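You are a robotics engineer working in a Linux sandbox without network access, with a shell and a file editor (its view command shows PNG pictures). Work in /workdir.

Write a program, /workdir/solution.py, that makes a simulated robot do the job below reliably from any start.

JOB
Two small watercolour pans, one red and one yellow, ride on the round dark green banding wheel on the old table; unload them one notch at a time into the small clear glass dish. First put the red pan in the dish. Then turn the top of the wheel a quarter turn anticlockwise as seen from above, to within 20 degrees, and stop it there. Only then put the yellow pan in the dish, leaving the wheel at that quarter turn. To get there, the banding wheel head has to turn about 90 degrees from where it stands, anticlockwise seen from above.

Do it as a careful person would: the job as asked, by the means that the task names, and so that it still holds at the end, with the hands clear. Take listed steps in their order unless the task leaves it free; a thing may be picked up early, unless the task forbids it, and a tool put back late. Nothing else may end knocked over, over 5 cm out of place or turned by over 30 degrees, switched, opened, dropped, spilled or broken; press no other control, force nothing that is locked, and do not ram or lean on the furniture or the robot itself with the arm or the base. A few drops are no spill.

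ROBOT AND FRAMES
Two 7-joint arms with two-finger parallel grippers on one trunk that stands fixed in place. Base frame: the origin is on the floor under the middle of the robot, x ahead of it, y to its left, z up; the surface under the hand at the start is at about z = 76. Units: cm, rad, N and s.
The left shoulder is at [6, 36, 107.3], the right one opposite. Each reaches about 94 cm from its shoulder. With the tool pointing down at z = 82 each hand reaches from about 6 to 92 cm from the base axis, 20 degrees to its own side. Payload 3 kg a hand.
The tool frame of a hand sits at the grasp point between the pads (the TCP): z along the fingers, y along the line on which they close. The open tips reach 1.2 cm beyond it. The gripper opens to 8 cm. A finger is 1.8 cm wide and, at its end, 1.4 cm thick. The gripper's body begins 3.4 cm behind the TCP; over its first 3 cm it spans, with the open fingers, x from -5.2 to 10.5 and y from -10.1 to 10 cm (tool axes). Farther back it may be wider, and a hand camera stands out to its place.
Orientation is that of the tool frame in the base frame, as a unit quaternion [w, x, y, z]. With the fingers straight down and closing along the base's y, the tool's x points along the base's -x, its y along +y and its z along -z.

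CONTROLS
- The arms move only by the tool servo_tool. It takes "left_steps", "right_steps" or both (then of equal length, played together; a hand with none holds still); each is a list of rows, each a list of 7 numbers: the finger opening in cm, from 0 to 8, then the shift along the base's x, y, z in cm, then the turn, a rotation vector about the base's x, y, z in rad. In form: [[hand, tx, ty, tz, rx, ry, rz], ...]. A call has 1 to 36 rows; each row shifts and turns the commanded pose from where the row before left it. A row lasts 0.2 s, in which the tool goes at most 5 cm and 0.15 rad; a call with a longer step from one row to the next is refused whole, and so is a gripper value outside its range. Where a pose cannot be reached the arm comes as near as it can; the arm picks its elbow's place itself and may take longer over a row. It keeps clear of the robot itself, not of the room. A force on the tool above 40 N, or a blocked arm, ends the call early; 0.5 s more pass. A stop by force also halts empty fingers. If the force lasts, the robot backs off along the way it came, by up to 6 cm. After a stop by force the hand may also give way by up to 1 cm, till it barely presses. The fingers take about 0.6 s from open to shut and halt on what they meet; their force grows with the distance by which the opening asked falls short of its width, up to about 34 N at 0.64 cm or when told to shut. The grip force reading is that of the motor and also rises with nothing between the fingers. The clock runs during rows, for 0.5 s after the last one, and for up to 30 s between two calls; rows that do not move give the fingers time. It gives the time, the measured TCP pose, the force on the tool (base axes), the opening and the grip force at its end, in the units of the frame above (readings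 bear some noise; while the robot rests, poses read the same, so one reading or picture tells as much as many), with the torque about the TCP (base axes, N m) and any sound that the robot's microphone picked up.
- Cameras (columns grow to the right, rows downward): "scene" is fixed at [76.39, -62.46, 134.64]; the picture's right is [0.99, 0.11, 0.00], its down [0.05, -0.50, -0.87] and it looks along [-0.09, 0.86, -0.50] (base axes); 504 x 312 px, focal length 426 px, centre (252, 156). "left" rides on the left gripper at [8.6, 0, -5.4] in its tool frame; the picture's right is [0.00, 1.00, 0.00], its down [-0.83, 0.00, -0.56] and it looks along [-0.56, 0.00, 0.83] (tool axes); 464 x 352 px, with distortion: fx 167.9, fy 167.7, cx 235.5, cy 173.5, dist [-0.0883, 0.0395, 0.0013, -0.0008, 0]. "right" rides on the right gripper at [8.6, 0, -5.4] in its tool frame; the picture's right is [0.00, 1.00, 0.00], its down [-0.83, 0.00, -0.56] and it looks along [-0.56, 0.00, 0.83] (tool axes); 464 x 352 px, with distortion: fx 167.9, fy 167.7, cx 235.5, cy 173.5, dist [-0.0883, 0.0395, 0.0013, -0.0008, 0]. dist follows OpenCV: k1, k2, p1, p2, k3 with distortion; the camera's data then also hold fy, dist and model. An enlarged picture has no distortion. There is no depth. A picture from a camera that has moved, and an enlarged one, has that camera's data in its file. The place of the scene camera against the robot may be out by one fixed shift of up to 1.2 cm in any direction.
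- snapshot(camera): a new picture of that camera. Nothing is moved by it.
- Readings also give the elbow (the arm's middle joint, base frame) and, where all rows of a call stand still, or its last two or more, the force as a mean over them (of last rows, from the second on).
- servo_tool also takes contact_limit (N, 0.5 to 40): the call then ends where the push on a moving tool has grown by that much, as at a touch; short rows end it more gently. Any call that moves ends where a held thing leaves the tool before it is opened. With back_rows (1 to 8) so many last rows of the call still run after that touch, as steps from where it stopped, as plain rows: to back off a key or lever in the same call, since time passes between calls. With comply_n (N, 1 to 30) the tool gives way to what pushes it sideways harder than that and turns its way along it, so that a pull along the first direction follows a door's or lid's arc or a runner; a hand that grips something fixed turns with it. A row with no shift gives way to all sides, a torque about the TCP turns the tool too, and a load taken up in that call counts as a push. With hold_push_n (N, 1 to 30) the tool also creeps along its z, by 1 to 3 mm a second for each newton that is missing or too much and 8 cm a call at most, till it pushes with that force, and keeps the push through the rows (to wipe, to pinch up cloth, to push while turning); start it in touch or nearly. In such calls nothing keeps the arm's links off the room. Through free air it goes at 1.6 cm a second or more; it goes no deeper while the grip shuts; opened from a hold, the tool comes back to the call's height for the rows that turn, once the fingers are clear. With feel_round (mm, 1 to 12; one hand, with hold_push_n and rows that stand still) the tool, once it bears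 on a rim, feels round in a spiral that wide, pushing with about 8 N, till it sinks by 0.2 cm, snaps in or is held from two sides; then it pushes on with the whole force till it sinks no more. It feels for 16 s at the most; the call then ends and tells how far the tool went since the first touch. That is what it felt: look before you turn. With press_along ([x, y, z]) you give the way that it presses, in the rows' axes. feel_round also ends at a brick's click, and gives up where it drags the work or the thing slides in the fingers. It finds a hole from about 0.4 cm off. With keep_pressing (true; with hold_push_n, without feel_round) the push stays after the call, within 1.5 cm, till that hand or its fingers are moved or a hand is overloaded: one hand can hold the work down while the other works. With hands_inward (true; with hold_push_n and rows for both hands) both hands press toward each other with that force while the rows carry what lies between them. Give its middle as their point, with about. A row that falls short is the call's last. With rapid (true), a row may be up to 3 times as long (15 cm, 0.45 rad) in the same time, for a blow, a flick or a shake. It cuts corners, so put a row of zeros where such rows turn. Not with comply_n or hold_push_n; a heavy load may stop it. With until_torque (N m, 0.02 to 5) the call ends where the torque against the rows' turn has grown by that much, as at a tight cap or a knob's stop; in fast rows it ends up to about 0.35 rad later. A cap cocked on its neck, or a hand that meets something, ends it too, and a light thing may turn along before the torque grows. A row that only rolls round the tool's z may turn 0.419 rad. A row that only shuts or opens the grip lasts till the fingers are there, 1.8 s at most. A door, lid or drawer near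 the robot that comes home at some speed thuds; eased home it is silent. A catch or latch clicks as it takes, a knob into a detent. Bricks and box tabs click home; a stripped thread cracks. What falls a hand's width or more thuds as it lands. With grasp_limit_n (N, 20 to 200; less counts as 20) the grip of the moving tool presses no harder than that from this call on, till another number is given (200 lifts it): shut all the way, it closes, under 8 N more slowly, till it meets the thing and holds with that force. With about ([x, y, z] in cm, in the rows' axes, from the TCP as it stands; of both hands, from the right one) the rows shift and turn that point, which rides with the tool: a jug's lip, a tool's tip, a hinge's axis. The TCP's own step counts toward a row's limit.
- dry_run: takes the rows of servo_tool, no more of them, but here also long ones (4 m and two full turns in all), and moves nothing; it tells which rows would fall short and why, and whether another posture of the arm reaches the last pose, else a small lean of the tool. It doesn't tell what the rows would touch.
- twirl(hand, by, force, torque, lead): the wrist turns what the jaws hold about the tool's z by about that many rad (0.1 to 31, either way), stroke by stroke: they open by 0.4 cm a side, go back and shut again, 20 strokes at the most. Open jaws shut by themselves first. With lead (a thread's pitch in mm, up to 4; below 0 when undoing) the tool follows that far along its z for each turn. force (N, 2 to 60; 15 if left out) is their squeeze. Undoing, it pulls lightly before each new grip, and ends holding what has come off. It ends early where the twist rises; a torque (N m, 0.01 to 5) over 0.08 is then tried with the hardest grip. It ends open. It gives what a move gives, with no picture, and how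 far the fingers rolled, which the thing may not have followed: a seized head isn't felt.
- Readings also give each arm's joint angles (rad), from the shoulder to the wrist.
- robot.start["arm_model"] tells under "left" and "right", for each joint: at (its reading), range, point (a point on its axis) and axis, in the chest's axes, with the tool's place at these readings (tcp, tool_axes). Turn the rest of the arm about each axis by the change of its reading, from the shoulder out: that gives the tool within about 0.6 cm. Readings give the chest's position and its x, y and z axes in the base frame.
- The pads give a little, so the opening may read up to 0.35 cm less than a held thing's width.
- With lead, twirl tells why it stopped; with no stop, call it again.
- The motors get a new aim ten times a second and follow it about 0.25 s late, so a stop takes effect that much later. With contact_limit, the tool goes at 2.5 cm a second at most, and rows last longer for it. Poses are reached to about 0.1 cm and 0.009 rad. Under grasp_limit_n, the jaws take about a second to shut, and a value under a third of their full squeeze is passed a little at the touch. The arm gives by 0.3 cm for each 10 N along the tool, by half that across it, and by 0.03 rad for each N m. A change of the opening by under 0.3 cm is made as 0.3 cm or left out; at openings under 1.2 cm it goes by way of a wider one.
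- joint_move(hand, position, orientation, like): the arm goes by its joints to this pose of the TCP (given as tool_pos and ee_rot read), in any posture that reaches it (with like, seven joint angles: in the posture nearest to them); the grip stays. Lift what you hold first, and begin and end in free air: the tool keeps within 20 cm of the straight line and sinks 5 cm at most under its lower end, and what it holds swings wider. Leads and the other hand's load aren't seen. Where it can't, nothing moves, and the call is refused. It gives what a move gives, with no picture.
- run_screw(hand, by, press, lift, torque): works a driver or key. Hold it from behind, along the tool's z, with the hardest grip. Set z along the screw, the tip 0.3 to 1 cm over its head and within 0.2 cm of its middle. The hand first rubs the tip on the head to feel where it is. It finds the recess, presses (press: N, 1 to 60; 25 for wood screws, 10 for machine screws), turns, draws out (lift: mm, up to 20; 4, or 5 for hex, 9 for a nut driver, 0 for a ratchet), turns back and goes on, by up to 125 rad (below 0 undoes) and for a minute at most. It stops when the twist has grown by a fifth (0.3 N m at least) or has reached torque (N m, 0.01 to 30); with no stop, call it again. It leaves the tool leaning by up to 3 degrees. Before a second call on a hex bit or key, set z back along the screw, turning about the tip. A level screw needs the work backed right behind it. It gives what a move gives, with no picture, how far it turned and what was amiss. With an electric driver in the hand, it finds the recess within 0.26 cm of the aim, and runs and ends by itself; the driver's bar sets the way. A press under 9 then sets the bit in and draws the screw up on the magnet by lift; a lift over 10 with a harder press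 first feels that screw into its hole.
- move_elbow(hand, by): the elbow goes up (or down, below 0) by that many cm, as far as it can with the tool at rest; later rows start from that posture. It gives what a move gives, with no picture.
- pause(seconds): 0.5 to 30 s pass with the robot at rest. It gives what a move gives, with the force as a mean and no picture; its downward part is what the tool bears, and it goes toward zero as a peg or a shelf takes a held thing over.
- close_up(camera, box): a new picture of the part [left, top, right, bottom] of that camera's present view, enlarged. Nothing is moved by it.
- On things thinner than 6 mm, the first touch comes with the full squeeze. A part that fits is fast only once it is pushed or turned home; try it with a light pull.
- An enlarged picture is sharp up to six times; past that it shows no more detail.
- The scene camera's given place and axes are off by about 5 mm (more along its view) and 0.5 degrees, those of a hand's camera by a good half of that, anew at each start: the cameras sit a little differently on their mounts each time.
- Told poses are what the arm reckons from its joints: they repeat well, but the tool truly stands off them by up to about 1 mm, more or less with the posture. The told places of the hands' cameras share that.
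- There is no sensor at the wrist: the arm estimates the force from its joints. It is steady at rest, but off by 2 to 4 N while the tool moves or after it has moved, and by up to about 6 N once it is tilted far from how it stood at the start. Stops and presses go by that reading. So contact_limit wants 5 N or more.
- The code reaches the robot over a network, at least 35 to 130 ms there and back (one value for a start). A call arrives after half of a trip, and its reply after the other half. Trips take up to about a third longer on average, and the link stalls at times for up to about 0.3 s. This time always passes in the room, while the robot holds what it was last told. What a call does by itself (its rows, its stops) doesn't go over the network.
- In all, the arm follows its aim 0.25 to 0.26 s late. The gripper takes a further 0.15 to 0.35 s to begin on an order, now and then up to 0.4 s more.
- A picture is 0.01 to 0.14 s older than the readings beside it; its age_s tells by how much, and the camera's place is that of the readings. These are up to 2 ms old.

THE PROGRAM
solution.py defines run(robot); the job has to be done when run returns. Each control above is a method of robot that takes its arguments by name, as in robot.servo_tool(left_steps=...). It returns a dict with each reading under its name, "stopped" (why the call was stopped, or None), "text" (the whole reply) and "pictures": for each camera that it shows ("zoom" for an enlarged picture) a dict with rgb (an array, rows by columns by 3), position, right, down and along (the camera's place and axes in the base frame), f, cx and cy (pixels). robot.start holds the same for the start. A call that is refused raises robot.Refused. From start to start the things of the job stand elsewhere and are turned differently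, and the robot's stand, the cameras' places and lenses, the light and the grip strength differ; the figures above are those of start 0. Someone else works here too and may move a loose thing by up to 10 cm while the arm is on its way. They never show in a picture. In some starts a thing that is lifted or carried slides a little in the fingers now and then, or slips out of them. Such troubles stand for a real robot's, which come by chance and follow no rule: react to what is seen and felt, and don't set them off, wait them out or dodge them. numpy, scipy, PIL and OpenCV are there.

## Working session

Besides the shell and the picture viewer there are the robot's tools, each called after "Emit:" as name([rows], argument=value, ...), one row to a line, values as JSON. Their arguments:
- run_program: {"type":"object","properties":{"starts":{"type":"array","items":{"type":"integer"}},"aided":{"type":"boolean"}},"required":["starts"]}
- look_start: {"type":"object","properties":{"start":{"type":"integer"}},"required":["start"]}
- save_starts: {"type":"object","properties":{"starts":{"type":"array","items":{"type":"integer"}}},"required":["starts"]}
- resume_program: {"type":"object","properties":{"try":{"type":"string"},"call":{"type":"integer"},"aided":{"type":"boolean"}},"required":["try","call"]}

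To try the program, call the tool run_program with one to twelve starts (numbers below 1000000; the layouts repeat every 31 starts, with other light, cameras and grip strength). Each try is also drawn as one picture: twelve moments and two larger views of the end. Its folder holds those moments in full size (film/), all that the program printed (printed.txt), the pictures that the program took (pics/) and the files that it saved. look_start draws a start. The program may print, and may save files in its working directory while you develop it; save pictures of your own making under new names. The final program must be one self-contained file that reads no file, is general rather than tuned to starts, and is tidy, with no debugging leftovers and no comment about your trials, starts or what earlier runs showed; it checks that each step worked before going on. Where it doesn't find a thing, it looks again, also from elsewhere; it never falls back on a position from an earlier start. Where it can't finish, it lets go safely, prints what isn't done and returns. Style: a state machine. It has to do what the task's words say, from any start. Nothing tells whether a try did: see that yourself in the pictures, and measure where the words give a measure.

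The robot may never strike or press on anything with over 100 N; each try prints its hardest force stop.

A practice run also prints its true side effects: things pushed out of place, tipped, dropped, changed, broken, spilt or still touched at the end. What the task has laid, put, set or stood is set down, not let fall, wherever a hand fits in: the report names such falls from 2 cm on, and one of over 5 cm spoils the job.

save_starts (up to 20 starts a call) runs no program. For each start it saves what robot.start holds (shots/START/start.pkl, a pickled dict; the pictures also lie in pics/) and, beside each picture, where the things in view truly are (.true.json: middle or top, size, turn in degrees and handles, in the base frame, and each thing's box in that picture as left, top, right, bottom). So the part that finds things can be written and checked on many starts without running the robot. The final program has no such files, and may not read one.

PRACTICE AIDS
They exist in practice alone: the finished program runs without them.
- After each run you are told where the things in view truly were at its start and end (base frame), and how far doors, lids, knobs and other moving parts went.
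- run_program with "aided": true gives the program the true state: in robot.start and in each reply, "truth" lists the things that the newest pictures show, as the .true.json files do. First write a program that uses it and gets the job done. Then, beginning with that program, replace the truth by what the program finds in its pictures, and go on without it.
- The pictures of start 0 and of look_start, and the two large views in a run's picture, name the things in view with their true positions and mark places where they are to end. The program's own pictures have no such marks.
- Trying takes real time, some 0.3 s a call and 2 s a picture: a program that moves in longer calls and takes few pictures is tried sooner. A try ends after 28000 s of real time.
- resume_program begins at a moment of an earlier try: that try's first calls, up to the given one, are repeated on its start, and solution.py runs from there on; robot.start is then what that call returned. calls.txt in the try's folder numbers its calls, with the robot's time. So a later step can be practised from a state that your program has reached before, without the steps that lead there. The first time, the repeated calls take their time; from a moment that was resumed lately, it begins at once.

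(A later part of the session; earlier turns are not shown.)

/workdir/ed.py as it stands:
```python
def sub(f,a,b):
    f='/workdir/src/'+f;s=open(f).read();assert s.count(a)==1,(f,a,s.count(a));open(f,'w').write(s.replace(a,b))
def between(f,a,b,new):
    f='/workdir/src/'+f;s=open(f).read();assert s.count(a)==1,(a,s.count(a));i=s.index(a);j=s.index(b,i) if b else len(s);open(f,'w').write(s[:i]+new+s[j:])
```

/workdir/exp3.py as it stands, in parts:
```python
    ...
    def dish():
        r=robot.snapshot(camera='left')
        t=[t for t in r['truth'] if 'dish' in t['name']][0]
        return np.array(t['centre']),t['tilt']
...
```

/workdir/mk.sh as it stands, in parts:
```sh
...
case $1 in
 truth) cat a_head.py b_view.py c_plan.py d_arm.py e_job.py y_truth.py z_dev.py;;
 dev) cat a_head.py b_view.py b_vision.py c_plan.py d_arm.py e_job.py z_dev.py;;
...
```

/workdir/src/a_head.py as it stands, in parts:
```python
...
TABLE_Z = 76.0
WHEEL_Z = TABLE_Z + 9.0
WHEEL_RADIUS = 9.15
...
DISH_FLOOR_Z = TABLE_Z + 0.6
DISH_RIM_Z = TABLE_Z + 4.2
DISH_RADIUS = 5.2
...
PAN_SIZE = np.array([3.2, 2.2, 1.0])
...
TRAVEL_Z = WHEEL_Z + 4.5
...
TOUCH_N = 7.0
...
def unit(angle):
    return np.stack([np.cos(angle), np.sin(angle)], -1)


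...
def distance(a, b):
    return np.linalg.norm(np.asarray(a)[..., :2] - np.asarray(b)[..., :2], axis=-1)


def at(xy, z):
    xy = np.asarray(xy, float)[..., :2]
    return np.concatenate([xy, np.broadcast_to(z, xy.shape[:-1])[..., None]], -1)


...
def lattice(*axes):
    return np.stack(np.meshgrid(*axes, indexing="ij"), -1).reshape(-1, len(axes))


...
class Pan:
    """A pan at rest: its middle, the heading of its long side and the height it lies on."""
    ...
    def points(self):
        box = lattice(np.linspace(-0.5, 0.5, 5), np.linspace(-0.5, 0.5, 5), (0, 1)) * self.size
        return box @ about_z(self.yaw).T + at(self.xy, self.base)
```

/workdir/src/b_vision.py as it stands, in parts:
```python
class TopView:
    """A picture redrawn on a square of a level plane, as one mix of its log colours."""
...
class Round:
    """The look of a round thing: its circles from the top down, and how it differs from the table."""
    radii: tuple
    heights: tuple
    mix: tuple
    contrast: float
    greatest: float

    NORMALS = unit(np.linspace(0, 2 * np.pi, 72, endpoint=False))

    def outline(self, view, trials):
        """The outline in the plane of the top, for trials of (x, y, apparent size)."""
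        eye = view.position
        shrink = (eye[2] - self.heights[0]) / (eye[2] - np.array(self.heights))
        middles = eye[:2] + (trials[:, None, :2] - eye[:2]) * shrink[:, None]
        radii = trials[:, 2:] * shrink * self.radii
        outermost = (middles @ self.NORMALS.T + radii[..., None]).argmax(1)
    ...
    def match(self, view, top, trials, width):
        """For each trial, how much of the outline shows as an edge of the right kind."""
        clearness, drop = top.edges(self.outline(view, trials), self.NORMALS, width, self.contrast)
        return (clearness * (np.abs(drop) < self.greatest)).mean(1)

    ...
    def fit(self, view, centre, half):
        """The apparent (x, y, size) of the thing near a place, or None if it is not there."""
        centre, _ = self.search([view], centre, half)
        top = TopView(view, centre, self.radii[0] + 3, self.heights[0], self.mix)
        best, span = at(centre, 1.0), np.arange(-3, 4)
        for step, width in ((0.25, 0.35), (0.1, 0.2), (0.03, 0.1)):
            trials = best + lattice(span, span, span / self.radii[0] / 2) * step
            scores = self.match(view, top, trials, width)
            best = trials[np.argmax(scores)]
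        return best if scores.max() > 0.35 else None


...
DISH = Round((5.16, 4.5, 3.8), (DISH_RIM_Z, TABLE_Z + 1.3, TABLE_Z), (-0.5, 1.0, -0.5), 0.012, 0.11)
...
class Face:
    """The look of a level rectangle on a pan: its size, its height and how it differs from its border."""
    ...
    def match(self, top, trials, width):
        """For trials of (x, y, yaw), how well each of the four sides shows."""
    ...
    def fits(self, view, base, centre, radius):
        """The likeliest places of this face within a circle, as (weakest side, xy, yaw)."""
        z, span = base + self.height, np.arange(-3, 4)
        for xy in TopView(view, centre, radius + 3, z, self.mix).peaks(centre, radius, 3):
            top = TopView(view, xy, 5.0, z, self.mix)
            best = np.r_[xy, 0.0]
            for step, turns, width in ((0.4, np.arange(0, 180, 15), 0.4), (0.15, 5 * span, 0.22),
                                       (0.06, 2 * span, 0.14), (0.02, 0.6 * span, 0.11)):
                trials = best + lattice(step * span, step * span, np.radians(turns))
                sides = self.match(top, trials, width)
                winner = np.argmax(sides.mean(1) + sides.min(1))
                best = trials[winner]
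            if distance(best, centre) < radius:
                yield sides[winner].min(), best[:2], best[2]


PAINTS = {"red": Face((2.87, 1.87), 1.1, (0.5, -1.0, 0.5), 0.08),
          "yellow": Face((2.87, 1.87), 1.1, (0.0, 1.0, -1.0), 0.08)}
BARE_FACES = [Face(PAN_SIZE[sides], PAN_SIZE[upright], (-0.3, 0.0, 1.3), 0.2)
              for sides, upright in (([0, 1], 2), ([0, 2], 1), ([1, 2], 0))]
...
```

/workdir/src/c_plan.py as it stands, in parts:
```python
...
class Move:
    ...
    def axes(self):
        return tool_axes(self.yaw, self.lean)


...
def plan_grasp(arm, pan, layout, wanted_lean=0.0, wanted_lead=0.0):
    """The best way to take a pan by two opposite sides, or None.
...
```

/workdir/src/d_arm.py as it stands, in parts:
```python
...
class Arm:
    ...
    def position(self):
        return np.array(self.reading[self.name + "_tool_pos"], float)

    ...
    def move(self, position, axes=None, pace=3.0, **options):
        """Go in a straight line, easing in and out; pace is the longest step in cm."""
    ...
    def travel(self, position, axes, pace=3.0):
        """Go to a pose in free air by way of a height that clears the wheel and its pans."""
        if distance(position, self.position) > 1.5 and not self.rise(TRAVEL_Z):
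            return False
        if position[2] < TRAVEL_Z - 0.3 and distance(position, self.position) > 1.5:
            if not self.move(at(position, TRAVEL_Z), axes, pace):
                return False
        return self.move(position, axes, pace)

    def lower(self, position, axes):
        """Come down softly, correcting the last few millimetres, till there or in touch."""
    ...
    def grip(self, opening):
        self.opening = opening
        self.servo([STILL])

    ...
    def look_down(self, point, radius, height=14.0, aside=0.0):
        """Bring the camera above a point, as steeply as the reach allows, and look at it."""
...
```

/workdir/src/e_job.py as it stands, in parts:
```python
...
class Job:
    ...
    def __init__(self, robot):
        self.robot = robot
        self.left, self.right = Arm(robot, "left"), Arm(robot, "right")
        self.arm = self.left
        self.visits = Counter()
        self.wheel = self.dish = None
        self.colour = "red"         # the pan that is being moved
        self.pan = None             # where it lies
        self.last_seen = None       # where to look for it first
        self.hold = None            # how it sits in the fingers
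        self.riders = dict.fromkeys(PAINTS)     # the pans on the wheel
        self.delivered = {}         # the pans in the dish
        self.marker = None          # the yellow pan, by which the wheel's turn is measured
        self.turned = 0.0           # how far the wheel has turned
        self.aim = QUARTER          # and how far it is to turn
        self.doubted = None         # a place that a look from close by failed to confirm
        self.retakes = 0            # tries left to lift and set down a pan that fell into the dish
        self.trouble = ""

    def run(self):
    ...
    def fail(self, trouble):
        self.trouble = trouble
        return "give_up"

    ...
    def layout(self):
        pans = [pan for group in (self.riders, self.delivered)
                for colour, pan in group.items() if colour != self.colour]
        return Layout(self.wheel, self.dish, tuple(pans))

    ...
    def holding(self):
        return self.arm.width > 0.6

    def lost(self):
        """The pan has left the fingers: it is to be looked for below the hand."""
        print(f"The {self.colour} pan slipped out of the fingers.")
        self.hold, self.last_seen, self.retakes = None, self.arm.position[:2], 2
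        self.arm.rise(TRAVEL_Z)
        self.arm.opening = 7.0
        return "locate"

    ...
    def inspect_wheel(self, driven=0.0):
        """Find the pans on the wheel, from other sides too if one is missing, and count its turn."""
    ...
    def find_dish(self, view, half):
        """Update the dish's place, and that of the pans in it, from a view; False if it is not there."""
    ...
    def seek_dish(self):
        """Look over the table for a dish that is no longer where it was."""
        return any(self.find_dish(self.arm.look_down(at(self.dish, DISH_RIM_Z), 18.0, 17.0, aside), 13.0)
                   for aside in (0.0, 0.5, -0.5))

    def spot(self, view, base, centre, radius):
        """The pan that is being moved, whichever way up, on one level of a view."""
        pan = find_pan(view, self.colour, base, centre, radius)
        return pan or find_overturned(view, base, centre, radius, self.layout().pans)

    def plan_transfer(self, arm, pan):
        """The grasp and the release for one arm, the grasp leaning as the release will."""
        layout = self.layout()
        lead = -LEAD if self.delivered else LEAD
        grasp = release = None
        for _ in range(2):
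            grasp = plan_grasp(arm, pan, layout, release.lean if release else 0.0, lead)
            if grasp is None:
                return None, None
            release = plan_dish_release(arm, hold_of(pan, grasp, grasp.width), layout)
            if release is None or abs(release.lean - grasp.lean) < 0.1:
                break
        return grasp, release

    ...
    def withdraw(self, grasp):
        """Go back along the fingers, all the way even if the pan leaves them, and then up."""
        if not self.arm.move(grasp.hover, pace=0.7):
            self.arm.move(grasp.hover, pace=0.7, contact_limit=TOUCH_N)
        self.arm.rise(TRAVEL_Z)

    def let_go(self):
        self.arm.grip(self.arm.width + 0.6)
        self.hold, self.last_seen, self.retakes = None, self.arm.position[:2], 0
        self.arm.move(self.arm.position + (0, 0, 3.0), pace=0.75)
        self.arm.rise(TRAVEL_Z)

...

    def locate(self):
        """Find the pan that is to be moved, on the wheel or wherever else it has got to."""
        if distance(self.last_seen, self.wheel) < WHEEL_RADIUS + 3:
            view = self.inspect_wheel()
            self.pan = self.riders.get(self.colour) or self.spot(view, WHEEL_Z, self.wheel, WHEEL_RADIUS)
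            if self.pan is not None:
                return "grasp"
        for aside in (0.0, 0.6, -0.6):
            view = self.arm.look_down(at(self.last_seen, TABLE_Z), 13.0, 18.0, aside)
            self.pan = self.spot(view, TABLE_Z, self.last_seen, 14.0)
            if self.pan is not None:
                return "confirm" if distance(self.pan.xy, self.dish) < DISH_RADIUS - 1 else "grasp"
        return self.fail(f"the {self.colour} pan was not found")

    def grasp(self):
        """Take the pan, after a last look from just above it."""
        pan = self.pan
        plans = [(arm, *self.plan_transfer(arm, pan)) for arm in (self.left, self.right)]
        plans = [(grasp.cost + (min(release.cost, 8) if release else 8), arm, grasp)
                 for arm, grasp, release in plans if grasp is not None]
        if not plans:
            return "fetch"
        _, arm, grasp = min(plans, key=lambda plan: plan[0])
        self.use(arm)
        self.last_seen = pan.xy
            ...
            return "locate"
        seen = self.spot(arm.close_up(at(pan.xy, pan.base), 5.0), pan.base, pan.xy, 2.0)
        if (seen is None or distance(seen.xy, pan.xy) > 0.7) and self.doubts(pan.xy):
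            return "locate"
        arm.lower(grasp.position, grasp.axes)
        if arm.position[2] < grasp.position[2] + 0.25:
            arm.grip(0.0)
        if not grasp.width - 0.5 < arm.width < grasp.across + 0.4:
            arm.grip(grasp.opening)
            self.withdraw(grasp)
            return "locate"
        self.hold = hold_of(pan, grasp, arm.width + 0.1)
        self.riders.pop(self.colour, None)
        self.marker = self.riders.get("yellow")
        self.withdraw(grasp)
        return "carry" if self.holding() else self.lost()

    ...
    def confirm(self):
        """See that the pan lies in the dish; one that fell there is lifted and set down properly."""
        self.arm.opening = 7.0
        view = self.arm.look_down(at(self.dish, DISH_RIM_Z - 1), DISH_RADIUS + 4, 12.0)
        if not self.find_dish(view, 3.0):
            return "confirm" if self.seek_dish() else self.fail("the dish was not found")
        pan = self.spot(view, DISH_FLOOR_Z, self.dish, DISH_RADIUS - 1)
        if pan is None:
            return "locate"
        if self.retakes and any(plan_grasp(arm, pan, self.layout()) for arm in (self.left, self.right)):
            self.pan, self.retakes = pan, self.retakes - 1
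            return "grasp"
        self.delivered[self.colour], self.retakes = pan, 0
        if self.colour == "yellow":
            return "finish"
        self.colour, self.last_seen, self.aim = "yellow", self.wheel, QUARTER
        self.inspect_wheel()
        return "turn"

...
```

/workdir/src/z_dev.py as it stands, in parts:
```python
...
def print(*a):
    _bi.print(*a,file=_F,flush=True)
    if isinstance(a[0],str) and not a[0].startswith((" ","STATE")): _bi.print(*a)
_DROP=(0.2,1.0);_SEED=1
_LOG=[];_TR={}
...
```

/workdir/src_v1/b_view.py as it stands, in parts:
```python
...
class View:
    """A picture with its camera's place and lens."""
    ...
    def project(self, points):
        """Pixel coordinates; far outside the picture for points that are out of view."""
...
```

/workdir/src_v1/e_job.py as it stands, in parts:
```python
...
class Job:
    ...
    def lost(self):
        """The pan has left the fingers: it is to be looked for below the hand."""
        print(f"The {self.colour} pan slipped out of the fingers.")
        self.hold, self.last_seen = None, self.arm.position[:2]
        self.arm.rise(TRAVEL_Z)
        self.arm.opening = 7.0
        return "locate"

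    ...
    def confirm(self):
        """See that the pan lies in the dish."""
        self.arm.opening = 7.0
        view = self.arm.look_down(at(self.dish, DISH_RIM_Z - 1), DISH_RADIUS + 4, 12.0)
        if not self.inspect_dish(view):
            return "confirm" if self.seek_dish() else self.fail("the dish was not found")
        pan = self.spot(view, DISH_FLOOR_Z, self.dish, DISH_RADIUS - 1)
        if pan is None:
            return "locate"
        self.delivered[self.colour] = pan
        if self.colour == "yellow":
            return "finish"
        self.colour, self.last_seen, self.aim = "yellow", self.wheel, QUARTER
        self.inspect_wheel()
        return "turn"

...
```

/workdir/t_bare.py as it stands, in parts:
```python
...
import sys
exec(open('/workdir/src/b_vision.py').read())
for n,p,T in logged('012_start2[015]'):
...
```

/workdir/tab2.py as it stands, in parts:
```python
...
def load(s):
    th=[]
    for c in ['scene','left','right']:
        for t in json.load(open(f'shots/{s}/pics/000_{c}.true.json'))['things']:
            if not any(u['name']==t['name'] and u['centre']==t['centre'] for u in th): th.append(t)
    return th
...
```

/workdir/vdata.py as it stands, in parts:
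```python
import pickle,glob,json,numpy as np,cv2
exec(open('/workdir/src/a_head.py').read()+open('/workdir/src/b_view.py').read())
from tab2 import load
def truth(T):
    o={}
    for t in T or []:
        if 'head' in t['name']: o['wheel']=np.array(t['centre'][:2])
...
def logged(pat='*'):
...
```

```bash
cd /workdir && for s in 18 3; do echo == $s; sed -n '/STATE carry/,$p' runs/015_start$s/log.txt | grep -v "^  mv.*w [07].0 F.*\]  $" | cut -c1-200 | sed "s/('head'[^)]*), //; s/wheel \[[^]]*\]//"; done
```

```text
== 18
STATE carry red turned 0.0  dish [62.16 -5.2 ] pan (array([78.01,  8.6 ]), 27, 85.0, [3.2, 2.2, 1.0])
  mv l 44.3 [62.97, -5.95, 89.5] w 0.0 F [-0.1, 0.6, -1.7] injected drop 
The red pan slipped out of the fingers.
STATE locate red turned 0.0  dish [62.16 -5.2 ] pan (array([78.01,  8.6 ]), 27, 85.0, [3.2, 2.2, 1.0])
  mv l 46.0 [58.04, -2.35, 94.05] w 7.04 F [-1.7, -0.3, -2.0]  
  PIC 11 [('pan', [63.1, -6.3, 77.1], -77.0, 0), ('dish', [62.4, -5.2, 78.1], 93.0, 0), ('pan', [85.7, 11.6, 85.5], 17.0, 0)]
STATE confirm red turned 0.0  dish [62.16 -5.2 ] pan (array([63.56, -6.5 ]), 13, 76.0, [3.2, 2.2, 1.0])
  mv l 47.1 [59.47, -3.15, 91.15] w 7.04 F [-2.1, 0.4, 0.6]  
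  PIC 12 [('pan', [63.1, -6.3, 77.1], -77.0, 0), ('dish', [62.4, -5.2, 78.1], 93.0, 0), ('pan', [85.7, 11.6, 85.5], 17.0, 0)]
  mv l 51.6 [77.82, 14.32, 98.97] w 7.04 F [-2.0, -0.4, 1.0]  
  PIC 13 [('pan', [63.1, -6.3, 77.1], -77.0, 0), ('dish', [62.4, -5.2, 78.1], 93.0, 0), ('pan', [85.7, 11.6, 85.5], 17.0, 0)]
STATE turn yellow turned -0.4  dish [62.41 -5.14] pan (array([63.56, -6.5 ]), 13, 76.0, [3.2, 2.2, 1.0])
  PIC 14 [('pan', [63.1, -6.3, 77.1], -77.0, 0), ('dish', [62.4, -5.2, 78.1], 93.0, 0), ('pan', [85.7, 11.6, 85.5], 17.0, 0)]
  mv l 58.6 [78.73, 19.24, 86.24] w 0.0 F [-0.7, 0.7, 0.1] stopped in row 14 (left hand): the force on the tool changed by as much as was asked; the commanded pose now l 
  mv l 69.6 [77.9, 14.37, 98.99] w 6.94 F [-0.4, -0.2, -1.9]  
  PIC 15 [('pan', [63.1, -6.3, 77.1], -77.0, 0), ('dish', [62.4, -5.2, 78.1], 93.0, 0), ('pan', [83.5, 16.6, 85.5], 105.0, 0)]
STATE turn yellow turned 88.2  dish [62.41 -5.14] pan (array([63.56, -6.5 ]), 13, 76.0, [3.2, 2.2, 1.0])
STATE grasp yellow turned 88.2  dish [62.41 -5.14] pan (array([83.42, 16.78]), 16, 85.0, [3.2, 2.2, 1.0])
  mv l 75.6 [83.74, 16.91, 90.41] w 3.97 F [-1.5, 1.1, -0.2]  
  PIC 16 [('pan', [63.1, -6.3, 77.1], -77.0, 0), ('dish', [62.4, -5.2, 78.1], 93.0, 0), ('pan', [83.5, 16.6, 85.5], 105.0, 0)]
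  mv l 78.5 [83.94, 16.93, 86.74] w 3.97 F [-2.7, 0.4, 0.3]  
  mv l 79.5 [84.01, 16.93, 86.4] w 3.97 F [-2.4, 0.4, -0.2]  
  mv l 80.2 [83.97, 16.93, 86.32] w 3.97 F [-0.5, 0.2, -0.9]  
  mv l 81.6 [83.97, 16.93, 86.29] w 2.11 F [-0.5, 0.3, -0.9]  
  mv l 83.9 [83.77, 16.85, 90.37] w 2.11 F [-1.8, 0.6, -0.9]  
STATE carry yellow turned 88.2  dish [62.41 -5.14] pan (array([83.42, 16.78]), 16, 85.0, [3.2, 2.2, 1.0])
  mv l 91.8 [62.04, -3.79, 89.48] w 0.0 F [-1.7, 1.6, -0.2] injected drop 
The yellow pan slipped out of the fingers.
STATE locate yellow turned 88.2  dish [62.41 -5.14] pan (array([83.42, 16.78]), 16, 85.0, [3.2, 2.2, 1.0])
  mv l 94.1 [57.03, -0.28, 94.07] w 7.04 F [0.7, -0.1, -1.6]  
  PIC 17 [('pan', [63.2, -6.6, 77.1], -75.0, 0), ('dish', [62.4, -5.2, 78.1], 93.0, 0), ('pan', [61.6, -4.0, 77.1], 18.0, 0)]
STATE confirm yellow turned 88.2  dish [62.41 -5.14] pan (array([61.93, -4.13]), 109, 76.0, [3.2, 2.2, 1.0])
  mv l 95.2 [59.71, -3.08, 91.26] w 7.04 F [-1.8, 1.4, -0.7]  
  PIC 18 [('pan', [63.2, -6.6, 77.1], -75.0, 0), ('dish', [62.4, -5.2, 78.1], 93.0, 0), ('pan', [61.6, -4.0, 77.1], 18.0, 0)]
STATE grasp yellow turned 88.2  dish [62.41 -5.26] pan (array([61.56, -3.98]), 109, 76.6, [3.2, 2.2, 1.0])
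  mv l 103.0 [61.68, -4.67, 89.4] w 2.78 F [-1.4, 0.3, 0.3]  
  mv l 104.8 [61.76, -4.51, 82.28] w 2.78 F [-2.5, -0.7, 1.6]  
  PIC 19 [('pan', [63.2, -6.6, 77.1], -75.0, 0), ('dish', [62.4, -5.2, 78.1], 93.0, 0), ('pan', [61.6, -4.0, 77.1], 18.0, 0)]
  mv l 107.7 [61.79, -4.46, 78.68] w 2.78 F [-1.8, 0.0, 0.4]  
  mv l 108.6 [61.76, -4.55, 78.29] w 2.78 F [-2.5, 1.1, -0.1]  
  mv l 109.4 [61.78, -4.56, 78.18] w 2.78 F [-2.6, 0.6, 0.1]  
  mv l 110.5 [61.78, -4.56, 78.17] w 2.11 F [-2.6, 0.6, 0.1]  
  mv l 112.9 [61.78, -4.57, 82.3] w 2.11 F [-1.1, 0.8, -2.4]  
  mv l 115.0 [61.71, -4.55, 89.42] w 2.11 F [-1.1, -0.6, -2.0]  
STATE carry yellow turned 88.2  dish [62.41 -5.26] pan (array([61.56, -3.98]), 109, 76.6, [3.2, 2.2, 1.0])
  mv l 117.3 [62.14, -4.15, 89.54] w 2.11 F [-1.7, -0.6, -1.0]  
  PIC 20 [('pan', [63.2, -6.6, 77.1], -75.0, 0), ('dish', [62.4, -5.2, 78.1], 93.0, 0), ('pan', [62.0, -3.6, 88.5], 14.0, 1)]
STATE place yellow turned 88.2  dish [62.38 -5.04] pan (array([61.56, -3.98]), 109, 76.6, [3.2, 2.2, 1.0])
  mv l 119.5 [61.97, -3.75, 89.56] w 2.11 F [-1.0, -1.0, -0.7]  
  mv l 122.1 [62.02, -3.88, 83.11] w 2.11 F [-1.2, 1.0, 0.5]  
  PIC 21 [('pan', [63.2, -6.6, 77.1], -75.0, 0), ('dish', [62.4, -5.2, 78.1], 93.0, 0), ('pan', [61.9, -3.3, 82.0], 14.0, 1)]
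  mv l 124.9 [62.04, -3.92, 79.26] w 2.11 F [-2.1, 0.2, -0.4]  
  mv l 126.7 [62.0, -3.88, 78.7] w 2.11 F [-3.0, 0.6, -0.6]  
  mv l 127.8 [61.99, -3.9, 78.69] w 2.72 F [-3.0, 1.1, -0.3]  
  mv l 129.8 [62.0, -3.88, 81.6] w 2.72 F [-1.2, 0.4, -1.5]  
  mv l 132.1 [62.05, -3.88, 89.62] w 2.72 F [-0.9, 0.7, -0.9]  
STATE confirm yellow turned 88.2  dish [62.38 -5.04] pan (array([61.56, -3.98]), 109, 76.6, [3.2, 2.2, 1.0])
  mv l 134.4 [59.62, -3.03, 91.15] w 7.04 F [-0.9, 0.1, -1.2]  
  PIC 22 [('pan', [63.2, -6.6, 77.1], -75.0, 0), ('dish', [62.4, -5.2, 78.1], 93.0, 0), ('pan', [61.8, -3.5, 77.1], 11.0, 0)]
STATE finish yellow turned 88.2  dish [62.42 -5.16] pan (array([61.56, -3.98]), 109, 76.6, [3.2, 2.2, 1.0])
  mv l 135.7 [59.62, -3.05, 93.53] w 7.04 F [-2.2, 0.0, -1.5]  
  mv l 139.3 [41.9, 35.99, 107.93] w 7.04 F [0.2, 0.1, -1.3]  
Both pans are in the dish; the wheel is turned by 88 degrees.
== 3
STATE carry red turned 0.0  dish [64.23 -3.43] pan (array([76.57, 12.51]), 69, 85.0, [3.2, 2.2, 1.0])
  mv l 44.0 [65.32, -3.8, 89.54] w 0.0 F [0.7, 0.5, 0.5] injected drop 
The red pan slipped out of the fingers.
STATE locate red turned 0.0  dish [64.23 -3.43] pan (array([76.57, 12.51]), 69, 85.0, [3.2, 2.2, 1.0])
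  mv l 45.8 [60.26, -0.43, 94.02] w 7.02 F [1.4, -0.6, -0.1]  
  PIC 11 [('pan', [63.9, -2.1, 77.1], 129.0, 180), ('dish', [64.3, -3.3, 78.1], -178.0, 0), ('pan', [79.0, 17.6, 85.5], -157.0, 0)]
STATE confirm red turned 0.0  dish [64.23 -3.43] pan (array([64.19, -2.22]), 39, 76.0, [3.2, 2.2, 1.0])
  mv l 47.3 [61.41, -1.51, 91.21] w 7.02 F [1.0, 1.0, 0.3]  
  PIC 12 [('pan', [63.9, -2.1, 77.1], 129.0, 180), ('dish', [64.3, -3.3, 78.1], -178.0, 0), ('pan', [79.0, 17.6, 85.5], -157.0, 0)]
  mv l 52.0 [77.98, 14.29, 98.96] w 7.02 F [1.0, 1.1, -0.1]  
  PIC 13 [('pan', [63.9, -2.1, 77.1], 129.0, 180), ('dish', [64.3, -3.3, 78.1], -178.0, 0), ('pan', [79.0, 17.6, 85.5], -157.0, 0)]
STATE turn yellow turned 0.0  dish [64.33 -3.33] pan (array([64.19, -2.22]), 39, 76.0, [3.2, 2.2, 1.0])
  PIC 14 [('pan', [63.9, -2.1, 77.1], 129.0, 180), ('dish', [64.3, -3.3, 78.1], -178.0, 0), ('pan', [79.0, 17.6, 85.5], -157.0, 0)]
  mv l 59.2 [83.49, 19.85, 86.18] w 0.0 F [0.9, 0.9, -0.1] stopped in row 14 (left hand): the force on the tool changed by as much as was asked; the commanded pose now l 
  mv l 68.9 [75.13, 14.55, 89.54] w 6.98 F [0.9, 0.6, 0.8]  
  mv l 71.4 [77.93, 14.29, 98.94] w 6.98 F [1.0, 0.9, -1.3]  
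  PIC 15 [('pan', [63.9, -2.1, 77.1], 129.0, 180), ('dish', [64.3, -3.3, 78.1], -178.0, 0), ('pan', [77.4, 10.0, 85.5], -68.0, 0)]
STATE turn yellow turned 89.6  dish [64.33 -3.33] pan (array([64.19, -2.22]), 39, 76.0, [3.2, 2.2, 1.0])
STATE grasp yellow turned 89.6  dish [64.33 -3.33] pan (array([77.35, 10.05]), 22, 85.0, [3.2, 2.2, 1.0])
  mv l 80.6 [77.56, 9.49, 90.37] w 4.98 F [1.6, -0.1, 0.7]  
  PIC 16 [('pan', [63.9, -2.1, 77.1], 129.0, 180), ('dish', [64.3, -3.3, 78.1], -178.0, 0), ('pan', [77.4, 10.0, 85.5], -68.0, 0)]
  mv l 83.6 [77.56, 9.44, 86.75] w 4.98 F [1.2, 0.4, 0.6]  
  mv l 84.6 [77.57, 9.49, 86.26] w 4.98 F [1.1, 0.0, 0.7]  
  mv l 86.3 [77.56, 9.48, 86.27] w 3.1 F [1.1, 0.0, 0.6]  
  mv l 88.6 [77.55, 9.52, 90.24] w 3.1 F [0.7, 0.7, -0.6]  
STATE carry yellow turned 89.6  dish [64.33 -3.33] pan (array([77.35, 10.05]), 22, 85.0, [3.2, 2.2, 1.0])
STATE pass_on yellow turned 89.6  dish [64.33 -3.33] pan (array([77.35, 10.05]), 22, 85.0, [3.2, 2.2, 1.0])
  mv l 96.4 [64.58, 8.88, 89.59] w 3.1 F [1.0, 1.5, -0.2]  
  mv l 98.6 [64.61, 8.71, 80.24] w 3.1 F [0.8, 0.1, 0.8]  
  mv l 100.8 [64.57, 8.75, 77.74] w 3.1 F [1.0, 0.3, 0.0]  
  mv l 101.8 [64.6, 8.78, 77.35] w 3.1 F [1.6, 0.9, -0.4]  
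  mv l 102.6 [64.57, 8.74, 77.28] w 3.1 F [1.4, 1.6, 1.3]  
  mv l 104.1 [64.57, 8.74, 77.28] w 3.7 F [1.7, 1.0, -0.4]  
  mv l 106.1 [64.55, 8.77, 80.29] w 3.7 F [0.6, 1.0, -0.8]  
  mv l 108.7 [64.52, 8.77, 89.47] w 3.7 F [2.1, 1.2, -0.7]  
STATE locate yellow turned 89.6  dish [64.33 -3.33] pan (array([77.35, 10.05]), 22, 85.0, [3.2, 2.2, 1.0])
  mv l 110.5 [59.07, 11.36, 93.98] w 3.7 F [0.3, -0.3, -1.7]  
  PIC 17 [('pan', [63.9, -2.1, 77.1], 129.0, 180), ('dish', [64.3, -3.3, 78.1], -178.0, 0), ('pan', [64.0, 9.0, 76.5], -24.0, 0)]
STATE grasp yellow turned 89.6  dish [64.33 -3.33] pan (array([63.93,  9.06]), 66, 76.0, [3.2, 2.2, 1.0])
  mv l 119.3 [41.97, 35.94, 108.0] w 3.7 F [1.1, 1.1, -1.5]  
  mv r 124.1 [64.54, 8.88, 89.6] w 5.0 F [-1.4, -0.7, -0.2]  
  mv r 125.9 [64.58, 8.79, 81.33] w 5.0 F [-0.7, -1.4, 0.0]  
  PIC 18 [('pan', [63.9, -2.1, 77.1], 129.0, 180), ('dish', [64.3, -3.3, 78.1], -178.0, 0), ('pan', [64.0, 9.0, 76.5], -24.0, 0)]
  mv r 128.8 [64.46, 8.74, 77.71] w 5.0 F [-0.5, -0.8, 0.7]  
  mv r 129.8 [64.47, 8.89, 77.24] w 5.0 F [-0.3, -0.2, 0.9]  
  mv r 131.5 [64.46, 8.87, 77.27] w 3.1 F [0.2, 0.1, 1.2]  
  mv r 133.9 [64.52, 8.81, 81.28] w 3.1 F [-1.0, -0.5, 0.1]  
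  mv r 136.3 [64.51, 8.78, 89.5] w 3.1 F [-0.5, -0.9, -0.6]  
STATE carry yellow turned 89.6  dish [64.33 -3.33] pan (array([63.93,  9.06]), 66, 76.0, [3.2, 2.2, 1.0])
  mv r 146.1 [64.66, -4.23, 89.47] w 0.0 F [0.2, -0.3, 0.3] injected drop 
The yellow pan slipped out of the fingers.
STATE locate yellow turned 89.6  dish [64.33 -3.33] pan (array([63.93,  9.06]), 66, 76.0, [3.2, 2.2, 1.0])
  mv r 149.7 [59.36, -7.05, 94.06] w 6.98 F [-1.8, 0.5, -0.1]  
  PIC 19 [('pan', [63.9, -2.1, 77.1], 129.0, 180), ('dish', [64.3, -3.3, 78.1], -178.0, 0), ('pan', [64.8, -4.9, 77.1], 110.0, 0)]
STATE confirm yellow turned 89.6  dish [64.33 -3.33] pan (array([65.04, -4.8 ]), 20, 76.0, [3.2, 2.2, 1.0])
  mv r 150.8 [61.41, -5.09, 91.21] w 6.98 F [-2.0, -1.3, 0.7]  
  PIC 20 [('pan', [63.9, -2.1, 77.1], 129.0, 180), ('dish', [64.3, -3.3, 78.1], -178.0, 0), ('pan', [64.8, -4.9, 77.1], 110.0, 0)]
STATE finish yellow turned 89.6  dish [64.08 -3.3 ] pan (array([65.04, -4.8 ]), 20, 76.0, [3.2, 2.2, 1.0])
  mv r 153.5 [61.35, -5.02, 93.46] w 6.98 F [-0.9, -0.5, -1.5]  
  mv r 156.7 [41.94, -36.04, 108.01] w 6.98 F [-0.9, -0.3, 0.3]  
Both pans are in the dish; the wheel is turned by 90 degrees.
```

```bash
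cd /workdir && python3 - <<'E'
from ed import *
J='e_job.py'
sub(J,'''        self.retakes = 0            # tries left to lift and set down a pan that fell into the dish
''','')
sub(J,'self.hold, self.last_seen, self.retakes = None, self.arm.position[:2], 2','self.hold, self.last_seen = None, self.arm.position[:2]')
sub(J,'self.hold, self.last_seen, self.retakes = None, self.arm.position[:2], 0','self.hold, self.last_seen = None, self.arm.position[:2]')
sub(J,'''        if self.retakes and any(plan_grasp(arm, pan, self.layout()) for arm in (self.left, self.right)):
            self.pan, self.retakes = pan, self.retakes - 1
            return "grasp"
        self.delivered[self.colour], self.retakes = pan, 0
''','''        self.delivered[self.colour] = pan
''')
sub(J,'"""See that the pan lies in the dish; one that fell there is lifted and set down properly."""','"""See that the pan lies in the dish."""')
E
cat > t_neg.py <<'E'
from vdata import *
import sys
exec(open('/workdir/src/b_vision.py').read().replace("        return best if scores.max() > 0.35","        self.last=scores.max()\n        return best if scores.max() > 0.35"))
rng=np.random.default_rng(0);pos={};neg=[]
for n,p,T in logged('01[345]*'):
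    if p['state'] not in('confirm','locate','carry','place') or 'dish' not in T: continue
    v=View(p)
    if abs(v.project(at(T['dish'],80))-[232,176]).max()>110: continue
    r=DISH.fit(v,T['dish'],3.0);pos.setdefault(p['state'],[]).append(DISH.last)
    d=rng.uniform(5,10);c=T['dish']+d*unit(rng.uniform(0,6.3))
    r=DISH.fit(v,c,3.0)
    if r is None or distance(r,T['dish'])>1.2: neg.append((round(float(DISH.last),2),n,p['state'],round(d,1)))
for k,v in pos.items(): print(k,len(v),np.round(np.percentile(v,[0,10,50,100]),2))
print(len(neg),sorted(neg)[::-1][:6])
E
python3 t_neg.py
```

```text
carry 28 [0.55 0.59 0.67 0.72]
confirm 31 [0.61 0.63 0.66 0.7 ]
place 26 [0.3  0.4  0.52 0.63]
locate 24 [0.58 0.61 0.64 0.68]
102 [(0.33, '015_start25:15', 'confirm', 5.0), (0.26, '015_start21:15', 'confirm', 5.7), (0.25, '015_start3:12', 'confirm', 5.3), (0.22, '015_start25:21', 'locate', 6.6), (0.21, '013_start7:12', 'place', 6.1), (0.2, '013_start8:20', 'confirm', 6.0)]
```

```bash
cd /workdir && cat > t_bare.py <<'E'
from vdata import *
import sys
exec(open('/workdir/src/b_vision.py').read())
def both(F,v,base,c,r):
    for s,xy,yaw in F.fits(v,base,c,r):
        top=TopView(v,xy,5.0,base+F.height,F.mix);t=np.r_[xy,yaw][None]
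        yield xy,yaw,F.match(top,t,0.11)[0],F.match(top,t,0.4)[0]
rows=[]
for n,p,T in logged(sys.argv[1]):
    if p['state'] not in('confirm','locate','search') or 'dish' not in T: continue
    v=View(p);ax=v.axes[:,2];c=(v.position+ax*(77-v.position[2])/ax[2])[:2]
    if 'wheel' in T and distance(c,T['wheel'])<10: continue
    P=[t for t in T.get('pans',[]) if t['centre'][2]<80]
    for base,cc,r in ((76,c,13),(76.6,T['dish'],4.2),(77.2,T['dish'],4.2)):
      for i,F in enumerate(BARE_FACES):
        for xy,yaw,a,b in both(F,v,base,cc,r):
            near=[t for t in P if distance(t['centre'],xy)<1.0]
            kind='none' if not near else 'up' if near[0]['tilt']<40 else 'side' if near[0]['tilt']<130 else 'down'
            if not near and any(t['tilt']>40 and distance(t['centre'],xy)<2.5 for t in P): continue
            rows.append((kind,n,base,i,a,b,distance(near[0]['centre'],xy) if near else 0))
pickle.dump(rows,open('v/bare.pkl','wb'))
E
time python3 t_bare.py '01[2345]*' && cat > t_bare2.py <<'E'
import pickle,numpy as np
rows=pickle.load(open('v/bare.pkl','rb'))
for name,f in dict(finemin=lambda a,b:a.min(),both=lambda a,b:(a.mean()+a.min()+b.mean()+b.min())/4,mn=lambda a,b:min(a.mean(),b.mean()),mn2=lambda a,b:min(a.mean()+a.min(),b.mean()+b.min())/2).items():
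    best={}
    for k,n,base,i,a,b,d in rows:
        key=(k,n);best[key]=max(best.get(key,(-1,)),(round(float(f(a,b)),2),i,base))
    print(name)
    print('  pos',sorted((v[0],k[0],k[1][2:].replace('_start','_'),v[1]) for k,v in best.items() if k[0] in('side','down')))
    for kk in('up','none'): print('  ',kk,sorted(((v[0],k[1][2:].replace('_start','_'),v[1]) for k,v in best.items() if k[0]==kk),reverse=True)[:5])
E
python3 t_bare2.py
```

```text
finemin
  pos [(0.32, 'down', '2_20:27', 0), (0.34, 'side', '5_25:20', 2), (0.36, 'down', '2_20:25', 0), (0.39, 'down', '2_20:26', 0), (0.46, 'side', '5_25:21', 2), (0.47, 'down', '2_20:28', 0), (0.53, 'down', '2_20:21', 0), (0.56, 'down', '5_3:12', 0), (0.58, 'down', '2_21:20', 0), (0.59, 'down', '5_3:11', 0), (0.59, 'side', '5_25:27', 2), (0.61, 'side', '5_25:23', 2), (0.66, 'down', '5_3:17', 0), (0.67, 'down', '2_21:11', 0), (0.73, 'down', '2_21:15', 0), (0.74, 'down', '5_3:20', 0), (0.75, 'down', '5_3:19', 0)]
   up [(0.35, '5_18:17', 2), (0.32, '5_18:18', 2), (0.32, '3_8:20', 2), (0.3, '5_18:22', 2), (0.19, '3_0:26', 1)]
   none [(0.68, '5_25:20', 1), (0.57, '5_25:15', 1), (0.55, '2_24:24', 1), (0.52, '2_22:24', 1), (0.46, '3_1:22', 1)]
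both
  pos [(0.44, 'side', '5_25:20', 2), (0.5, 'down', '2_20:26', 0), (0.5, 'down', '2_20:27', 0), (0.52, 'down', '2_20:25', 0), (0.54, 'side', '5_25:21', 2), (0.6, 'side', '5_25:23', 2), (0.62, 'down', '2_20:21', 0), (0.62, 'down', '2_20:28', 0), (0.65, 'down', '2_21:20', 0), (0.67, 'down', '5_3:12', 0), (0.68, 'down', '2_21:11', 0), (0.68, 'side', '5_25:27', 2), (0.69, 'down', '5_3:11', 0), (0.7, 'down', '5_3:17', 0), (0.73, 'down', '2_21:15', 0), (0.74, 'down', '5_3:20', 0), (0.75, 'down', '5_3:19', 0)]
   up [(0.41, '5_18:17', 2), (0.32, '3_8:20', 2), (0.31, '5_18:22', 2), (0.27, '5_18:18', 2), (0.26, '3_4:20', 2)]
   none [(0.6, '5_25:20', 1), (0.52, '5_18:17', 2), (0.51, '5_25:15', 1), (0.51, '2_23:26', 2), (0.51, '2_22:24', 1)]
mn
  pos [(0.49, 'down', '2_20:27', 0), (0.56, 'side', '5_25:20', 2), (0.57, 'down', '2_20:25', 0), (0.58, 'down', '2_20:28', 0), (0.6, 'side', '5_25:21', 2), (0.62, 'down', '2_20:26', 0), (0.62, 'side', '5_25:23', 2), (0.63, 'down', '2_20:21', 0), (0.7, 'down', '2_21:20', 0), (0.71, 'down', '2_21:11', 0), (0.71, 'down', '5_3:12', 0), (0.72, 'down', '5_3:11', 0), (0.73, 'down', '5_3:17', 0), (0.73, 'side', '5_25:27', 2), (0.74, 'down', '2_21:15', 0), (0.75, 'down', '5_3:19', 0), (0.75, 'down', '5_3:20', 0)]
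   up [(0.41, '5_18:17', 2), (0.41, '3_8:20', 2), (0.37, '5_18:22', 2), (0.35, '5_18:18', 2), (0.29, '4_30:20', 1)]
   none [(0.62, '5_25:20', 1), (0.6, '5_25:15', 1), (0.6, '2_22:24', 1), (0.59, '3_1:22', 1), (0.53, '3_8:13', 2)]
mn2
  pos [(0.36, 'down', '2_20:27', 0), (0.43, 'side', '5_25:20', 2), (0.46, 'down', '2_20:25', 0), (0.48, 'down', '2_20:26', 0), (0.53, 'down', '2_20:28', 0), (0.54, 'side', '5_25:21', 2), (0.57, 'side', '5_25:23', 2), (0.58, 'down', '2_20:21', 0), (0.63, 'down', '5_3:12', 0), (0.64, 'down', '2_21:20', 0), (0.66, 'down', '5_3:11', 0), (0.66, 'side', '5_25:27', 2), (0.68, 'down', '2_21:11', 0), (0.69, 'down', '5_3:17', 0), (0.71, 'down', '2_21:15', 0), (0.73, 'down', '5_3:20', 0), (0.74, 'down', '5_3:19', 0)]
   up [(0.37, '5_18:17', 2), (0.29, '5_18:22', 2), (0.23, '3_8:20', 2), (0.22, '4_30:20', 1), (0.2, '5_18:18', 2)]
   none [(0.49, '5_25:20', 1), (0.45, '2_22:24', 1), (0.44, '5_18:17', 1), (0.44, '3_1:22', 1), (0.43, '5_18:18', 1)]
real	1m51.579s
user	3m22.569s
sys	0m18.674s
```

```bash
cd /workdir && python3 - <<'E'
s=open('t_bare.py').read()
s=s.replace("            rows.append(","""            q=v.project(at(xy,base+F.height))
            if kind in('none','up') and any(t['tilt']<40 and cv2.pointPolygonTest(cv2.convexHull(np.float32(v.project(Pan(np.array(t['centre'][:2]),np.radians(t['yaw']+90),t['centre'][2]-.5,PAN_SIZE+(.6,.6,0)).points()))),tuple(map(float,q)),False)>=0 for t in T['pans']): continue
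            rows.append(""")
open('t_bare.py','w').write(s)
E
python3 t_bare.py '01[012345]*' && python3 t_bare2.py | cut -c1-420
```

```text
finemin
  pos [(0.32, 'down', '2_20:27', 0), (0.34, 'side', '5_25:20', 2), (0.36, 'down', '2_20:25', 0), (0.39, 'down', '2_20:26', 0), (0.46, 'side', '5_25:21', 2), (0.47, 'down', '2_20:28', 0), (0.53, 'down', '2_20:21', 0), (0.56, 'down', '5_3:12', 0), (0.58, 'down', '2_21:20', 0), (0.59, 'down', '5_3:11', 0), (0.59, 'side', '5_25:27', 2), (0.61, 'side', '5_25:23', 2), (0.66, 'down', '5_3:17', 0), (0.67, 'down', '2_21:11', 
   up [(0.2, '0_11:24', 2), (0.18, '5_18:12', 2), (0.18, '3_7:13', 2), (0.18, '0_11:15', 2), (0.17, '4_29:22', 2)]
   none [(0.45, '3_8:13', 1), (0.37, '5_18:17', 2), (0.33, '2_23:26', 2), (0.3, '1_12:15', 2), (0.29, '0_5:13', 2)]
both
  pos [(0.44, 'side', '5_25:20', 2), (0.5, 'down', '2_20:26', 0), (0.5, 'down', '2_20:27', 0), (0.52, 'down', '2_20:25', 0), (0.54, 'side', '5_25:21', 2), (0.6, 'side', '5_25:23', 2), (0.62, 'down', '2_20:21', 0), (0.62, 'down', '2_20:28', 0), (0.65, 'down', '2_21:20', 0), (0.67, 'down', '5_3:12', 0), (0.68, 'down', '2_21:11', 0), (0.68, 'side', '5_25:27', 2), (0.69, 'down', '5_3:11', 0), (0.7, 'down', '5_3:17', 0), 
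   up [(0.26, '3_4:20', 2), (0.23, '0_11:15', 2), (0.21, '5_18:12', 2), (0.21, '0_11:24', 2), (0.2, '5_18:11', 2)]
   none [(0.52, '5_18:17', 2), (0.51, '2_23:26', 2), (0.43, '3_8:13', 2), (0.37, '5_3:11', 2), (0.37, '3_1:13', 2)]
mn
  pos [(0.49, 'down', '2_20:27', 0), (0.56, 'side', '5_25:20', 2), (0.57, 'down', '2_20:25', 0), (0.58, 'down', '2_20:28', 0), (0.6, 'side', '5_25:21', 2), (0.62, 'down', '2_20:26', 0), (0.62, 'side', '5_25:23', 2), (0.63, 'down', '2_20:21', 0), (0.7, 'down', '2_21:20', 0), (0.71, 'down', '2_21:11', 0), (0.71, 'down', '5_3:12', 0), (0.72, 'down', '5_3:11', 0), (0.73, 'down', '5_3:17', 0), (0.73, 'side', '5_25:27', 2)
   up [(0.3, '0_11:15', 2), (0.29, '0_10:13', 2), (0.28, '1_18:20', 2), (0.28, '0_11:24', 2), (0.27, '0_10:20', 2)]
   none [(0.53, '3_8:13', 2), (0.49, '5_3:17', 2), (0.49, '2_20:21', 2), (0.48, '0_5:9', 1), (0.48, '0_5:14', 1)]
mn2
  pos [(0.36, 'down', '2_20:27', 0), (0.43, 'side', '5_25:20', 2), (0.46, 'down', '2_20:25', 0), (0.48, 'down', '2_20:26', 0), (0.53, 'down', '2_20:28', 0), (0.54, 'side', '5_25:21', 2), (0.57, 'side', '5_25:23', 2), (0.58, 'down', '2_20:21', 0), (0.63, 'down', '5_3:12', 0), (0.64, 'down', '2_21:20', 0), (0.66, 'down', '5_3:11', 0), (0.66, 'side', '5_25:27', 2), (0.68, 'down', '2_21:11', 0), (0.69, 'down', '5_3:17', 
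   up [(0.22, '0_11:15', 2), (0.19, '5_18:12', 2), (0.19, '3_4:20', 2), (0.19, '0_11:24', 2), (0.19, '0_10:13', 2)]
   none [(0.41, '3_8:13', 2), (0.39, '5_18:17', 2), (0.36, '2_23:26', 2), (0.34, '3_1:13', 2), (0.32, '5_3:17', 2)]
```

```bash
cd /workdir && python3 - <<'E'
from ed import *
V='b_vision.py'
sub(V,'''        """The likeliest places of this face within a circle, as (weakest side, xy, yaw)."""''',
'''        """The likeliest pans with this face up within a circle, with their sides' sharp and soft edges."""''')
between(V,'''                winner = np.argmax(sides.mean(1)''','PAINTS =','''                best = trials[np.argmax(sides.mean(1) + sides.min(1))]
            if distance(best, centre) < radius:
                yield (Pan(best[:2], best[2], base, self.pan_size),
                       np.vstack([self.match(top, best[None], width) for width in (0.11, 0.4)]))


''')
sub(V,'''    contrast: float

    SIDES''','''    contrast: float
    pan_size: np.ndarray

    SIDES''')
between(V,'PAINTS =',None,'''PAINTS = {"red": Face((2.87, 1.87), 1.1, (0.5, -1.0, 0.5), 0.08, PAN_SIZE),
          "yellow": Face((2.87, 1.87), 1.1, (0.0, 1.0, -1.0), 0.08, PAN_SIZE)}

BARE_FACES = [Face(size[:2], size[2], (-0.3, 0.0, 1.3), 0.2, size)
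              for size in PAN_SIZE[[[0, 1, 2], [0, 2, 1], [1, 2, 0]],]]


def likeliest(fits, least_score):
    score, pan = max(fits, key=lambda fit: fit[0], default=(0, None))
    return pan if score > least_score else None


def find_pan(view, colour, base, centre, radius):
    """The pan of this colour, lying paint up on the height base within a circle, or None."""
    return likeliest([(edges[0].min(), pan) for pan, edges in PAINTS[colour].fits(view, base, centre, radius)],
                     0.42)


def find_overturned(view, base, centre, radius, others):
    """A pan that shows a bare white face upward, and is not a side of one of the others, or None."""
    outlines = [cv2.convexHull(np.float32(view.project(replace(pan, size=pan.size + (0.8, 0.8, 0)).points())))
                for pan in others]

    def is_new(pan):
        pixel = view.project(at(pan.xy, base + pan.size[2])).tolist()
        return all(cv2.pointPolygonTest(outline, pixel, False) < 0 for outline in outlines)

    return likeliest([((edges.mean() + edges.min(1).mean()) / 2, pan) for face in BARE_FACES
                      for pan, edges in face.fits(view, base, centre, radius) if is_new(pan)], 0.45)
''')
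J='e_job.py'
between(J,'    def spot(','    def plan_transfer','''    def spot(self, view, base, centre, radius):
        """The pan that is being moved, whichever way up, on one level of a view."""
        return (find_pan(view, self.colour, base, centre, radius)
                or find_overturned(view, base, centre, radius, [*self.layout().pans, *self.decoys]))

    def spot_on_wheel(self):
        view = self.inspect_wheel()
        self.pan = self.riders.get(self.colour) or self.spot(view, WHEEL_Z, self.wheel, WHEEL_RADIUS)
        return self.pan is not None

''')
between(J,'    def locate(','    def grasp(','''    def locate(self):
        """Find the pan that is to be moved on the wheel, if it was last seen there."""
        near_wheel = distance(self.last_seen, self.wheel) < WHEEL_RADIUS + 3
        return "grasp" if near_wheel and self.spot_on_wheel() else "search"

    def search(self):
        """Look over the table and the wheel, outward from where the pan was last seen."""
        around = self.wheel + lattice((-19, -7), (-27, -14, 0, 13))
        for aside in (0.0, 0.6):
            for place in [self.last_seen, *around[np.argsort(distance(around, self.last_seen))]]:
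                view = self.arm.look_down(at(place, TABLE_Z), 13.0, 18.0, aside)
                dish_seen = distance(place, self.dish) < 16 and self.find_dish(view, 3.0)
                self.pan = self.spot(view, TABLE_Z, place, 14.0)
                if self.pan is None:
                    continue
                if not dish_seen and not self.seek_dish():
                    return self.fail("the dish was not found")
                self.last_seen = self.pan.xy
                return "confirm" if distance(self.pan.xy, self.dish) < DISH_RADIUS - 1.5 else "grasp"
            if self.spot_on_wheel():
                return "grasp"
        return self.fail(f"the {self.colour} pan was not found")

''')
sub(J,'''        self.trouble = ""
''','''        self.decoys = []            # what looked like a pan but was none
        self.trouble = ""
''')
sub(J,'''            arm.grip(grasp.opening)
            self.withdraw(grasp)
''','''            if seen is None and not self.holding():
                self.decoys.append(pan)
            arm.grip(grasp.opening)
            self.withdraw(grasp)
''')
sub(J,'''        pan = self.spot(view, DISH_FLOOR_Z, self.dish, DISH_RADIUS - 1)
        if pan is None:
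            return "locate"
''','''        inside = (self.dish, DISH_RADIUS - 1)
        pan = self.spot(view, DISH_FLOOR_Z, *inside) or self.spot(view, DISH_FLOOR_Z + 0.8, *inside)
        if pan is None:
            return "search"
''')
sub(J,'''        view = self.arm.look_down(at(self.dish, DISH_RIM_Z - 1), DISH_RADIUS + 4, 12.0)
''','''        aside = (-0.6, 0.0, 0.6)[self.visits["confirm", self.colour] % 3]
        view = self.arm.look_down(at(self.dish, DISH_RIM_Z - 1), DISH_RADIUS + 4, 12.0, aside)
''')
sub('d_arm.py','''        return self.move(position, axes, pace)

''','''        if position[2] < TRAVEL_Z - 0.3:
            return self.move(position, axes, pace, contact_limit=2 * TOUCH_N)
        return self.move(position, axes, pace)

''')
E
sed -n '/def travel/,/def grip/p' src/d_arm.py; sed -i 's/_SEED=1/_SEED=2/;s/^_DROP=(0.2,1.0)/_DROP=(0.15,0.75)/' src/z_dev.py; ./mk.sh dev
```

```text
    def travel(self, position, axes, pace=3.0):
        """Go to a pose in free air by way of a height that clears the wheel and its pans."""
        if distance(position, self.position) > 1.5 and not self.rise(TRAVEL_Z):
            return False
        if position[2] < TRAVEL_Z - 0.3 and distance(position, self.position) > 1.5:
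            if not self.move(at(position, TRAVEL_Z), axes, pace):
                return False
        if position[2] < TRAVEL_Z - 0.3:
            return self.move(position, axes, pace, contact_limit=2 * TOUCH_N)
        return self.move(position, axes, pace)

    def lower(self, position, axes):
        """Come down softly, correcting the last few millimetres, till there or in touch."""
        way = position - self.position
        free = self.move(position - 0.5 * way / np.linalg.norm(way), axes, 0.5, contact_limit=TOUCH_N)
        for _ in range(3):
            gap = self.position[2] - position[2]
            if not free or gap < 0.05:
                break
            free = (self.move(position, axes, 0.25, contact_limit=TOUCH_N)
                    and self.position[2] - position[2] < 0.7 * gap)

    def grip(self, opening):
```

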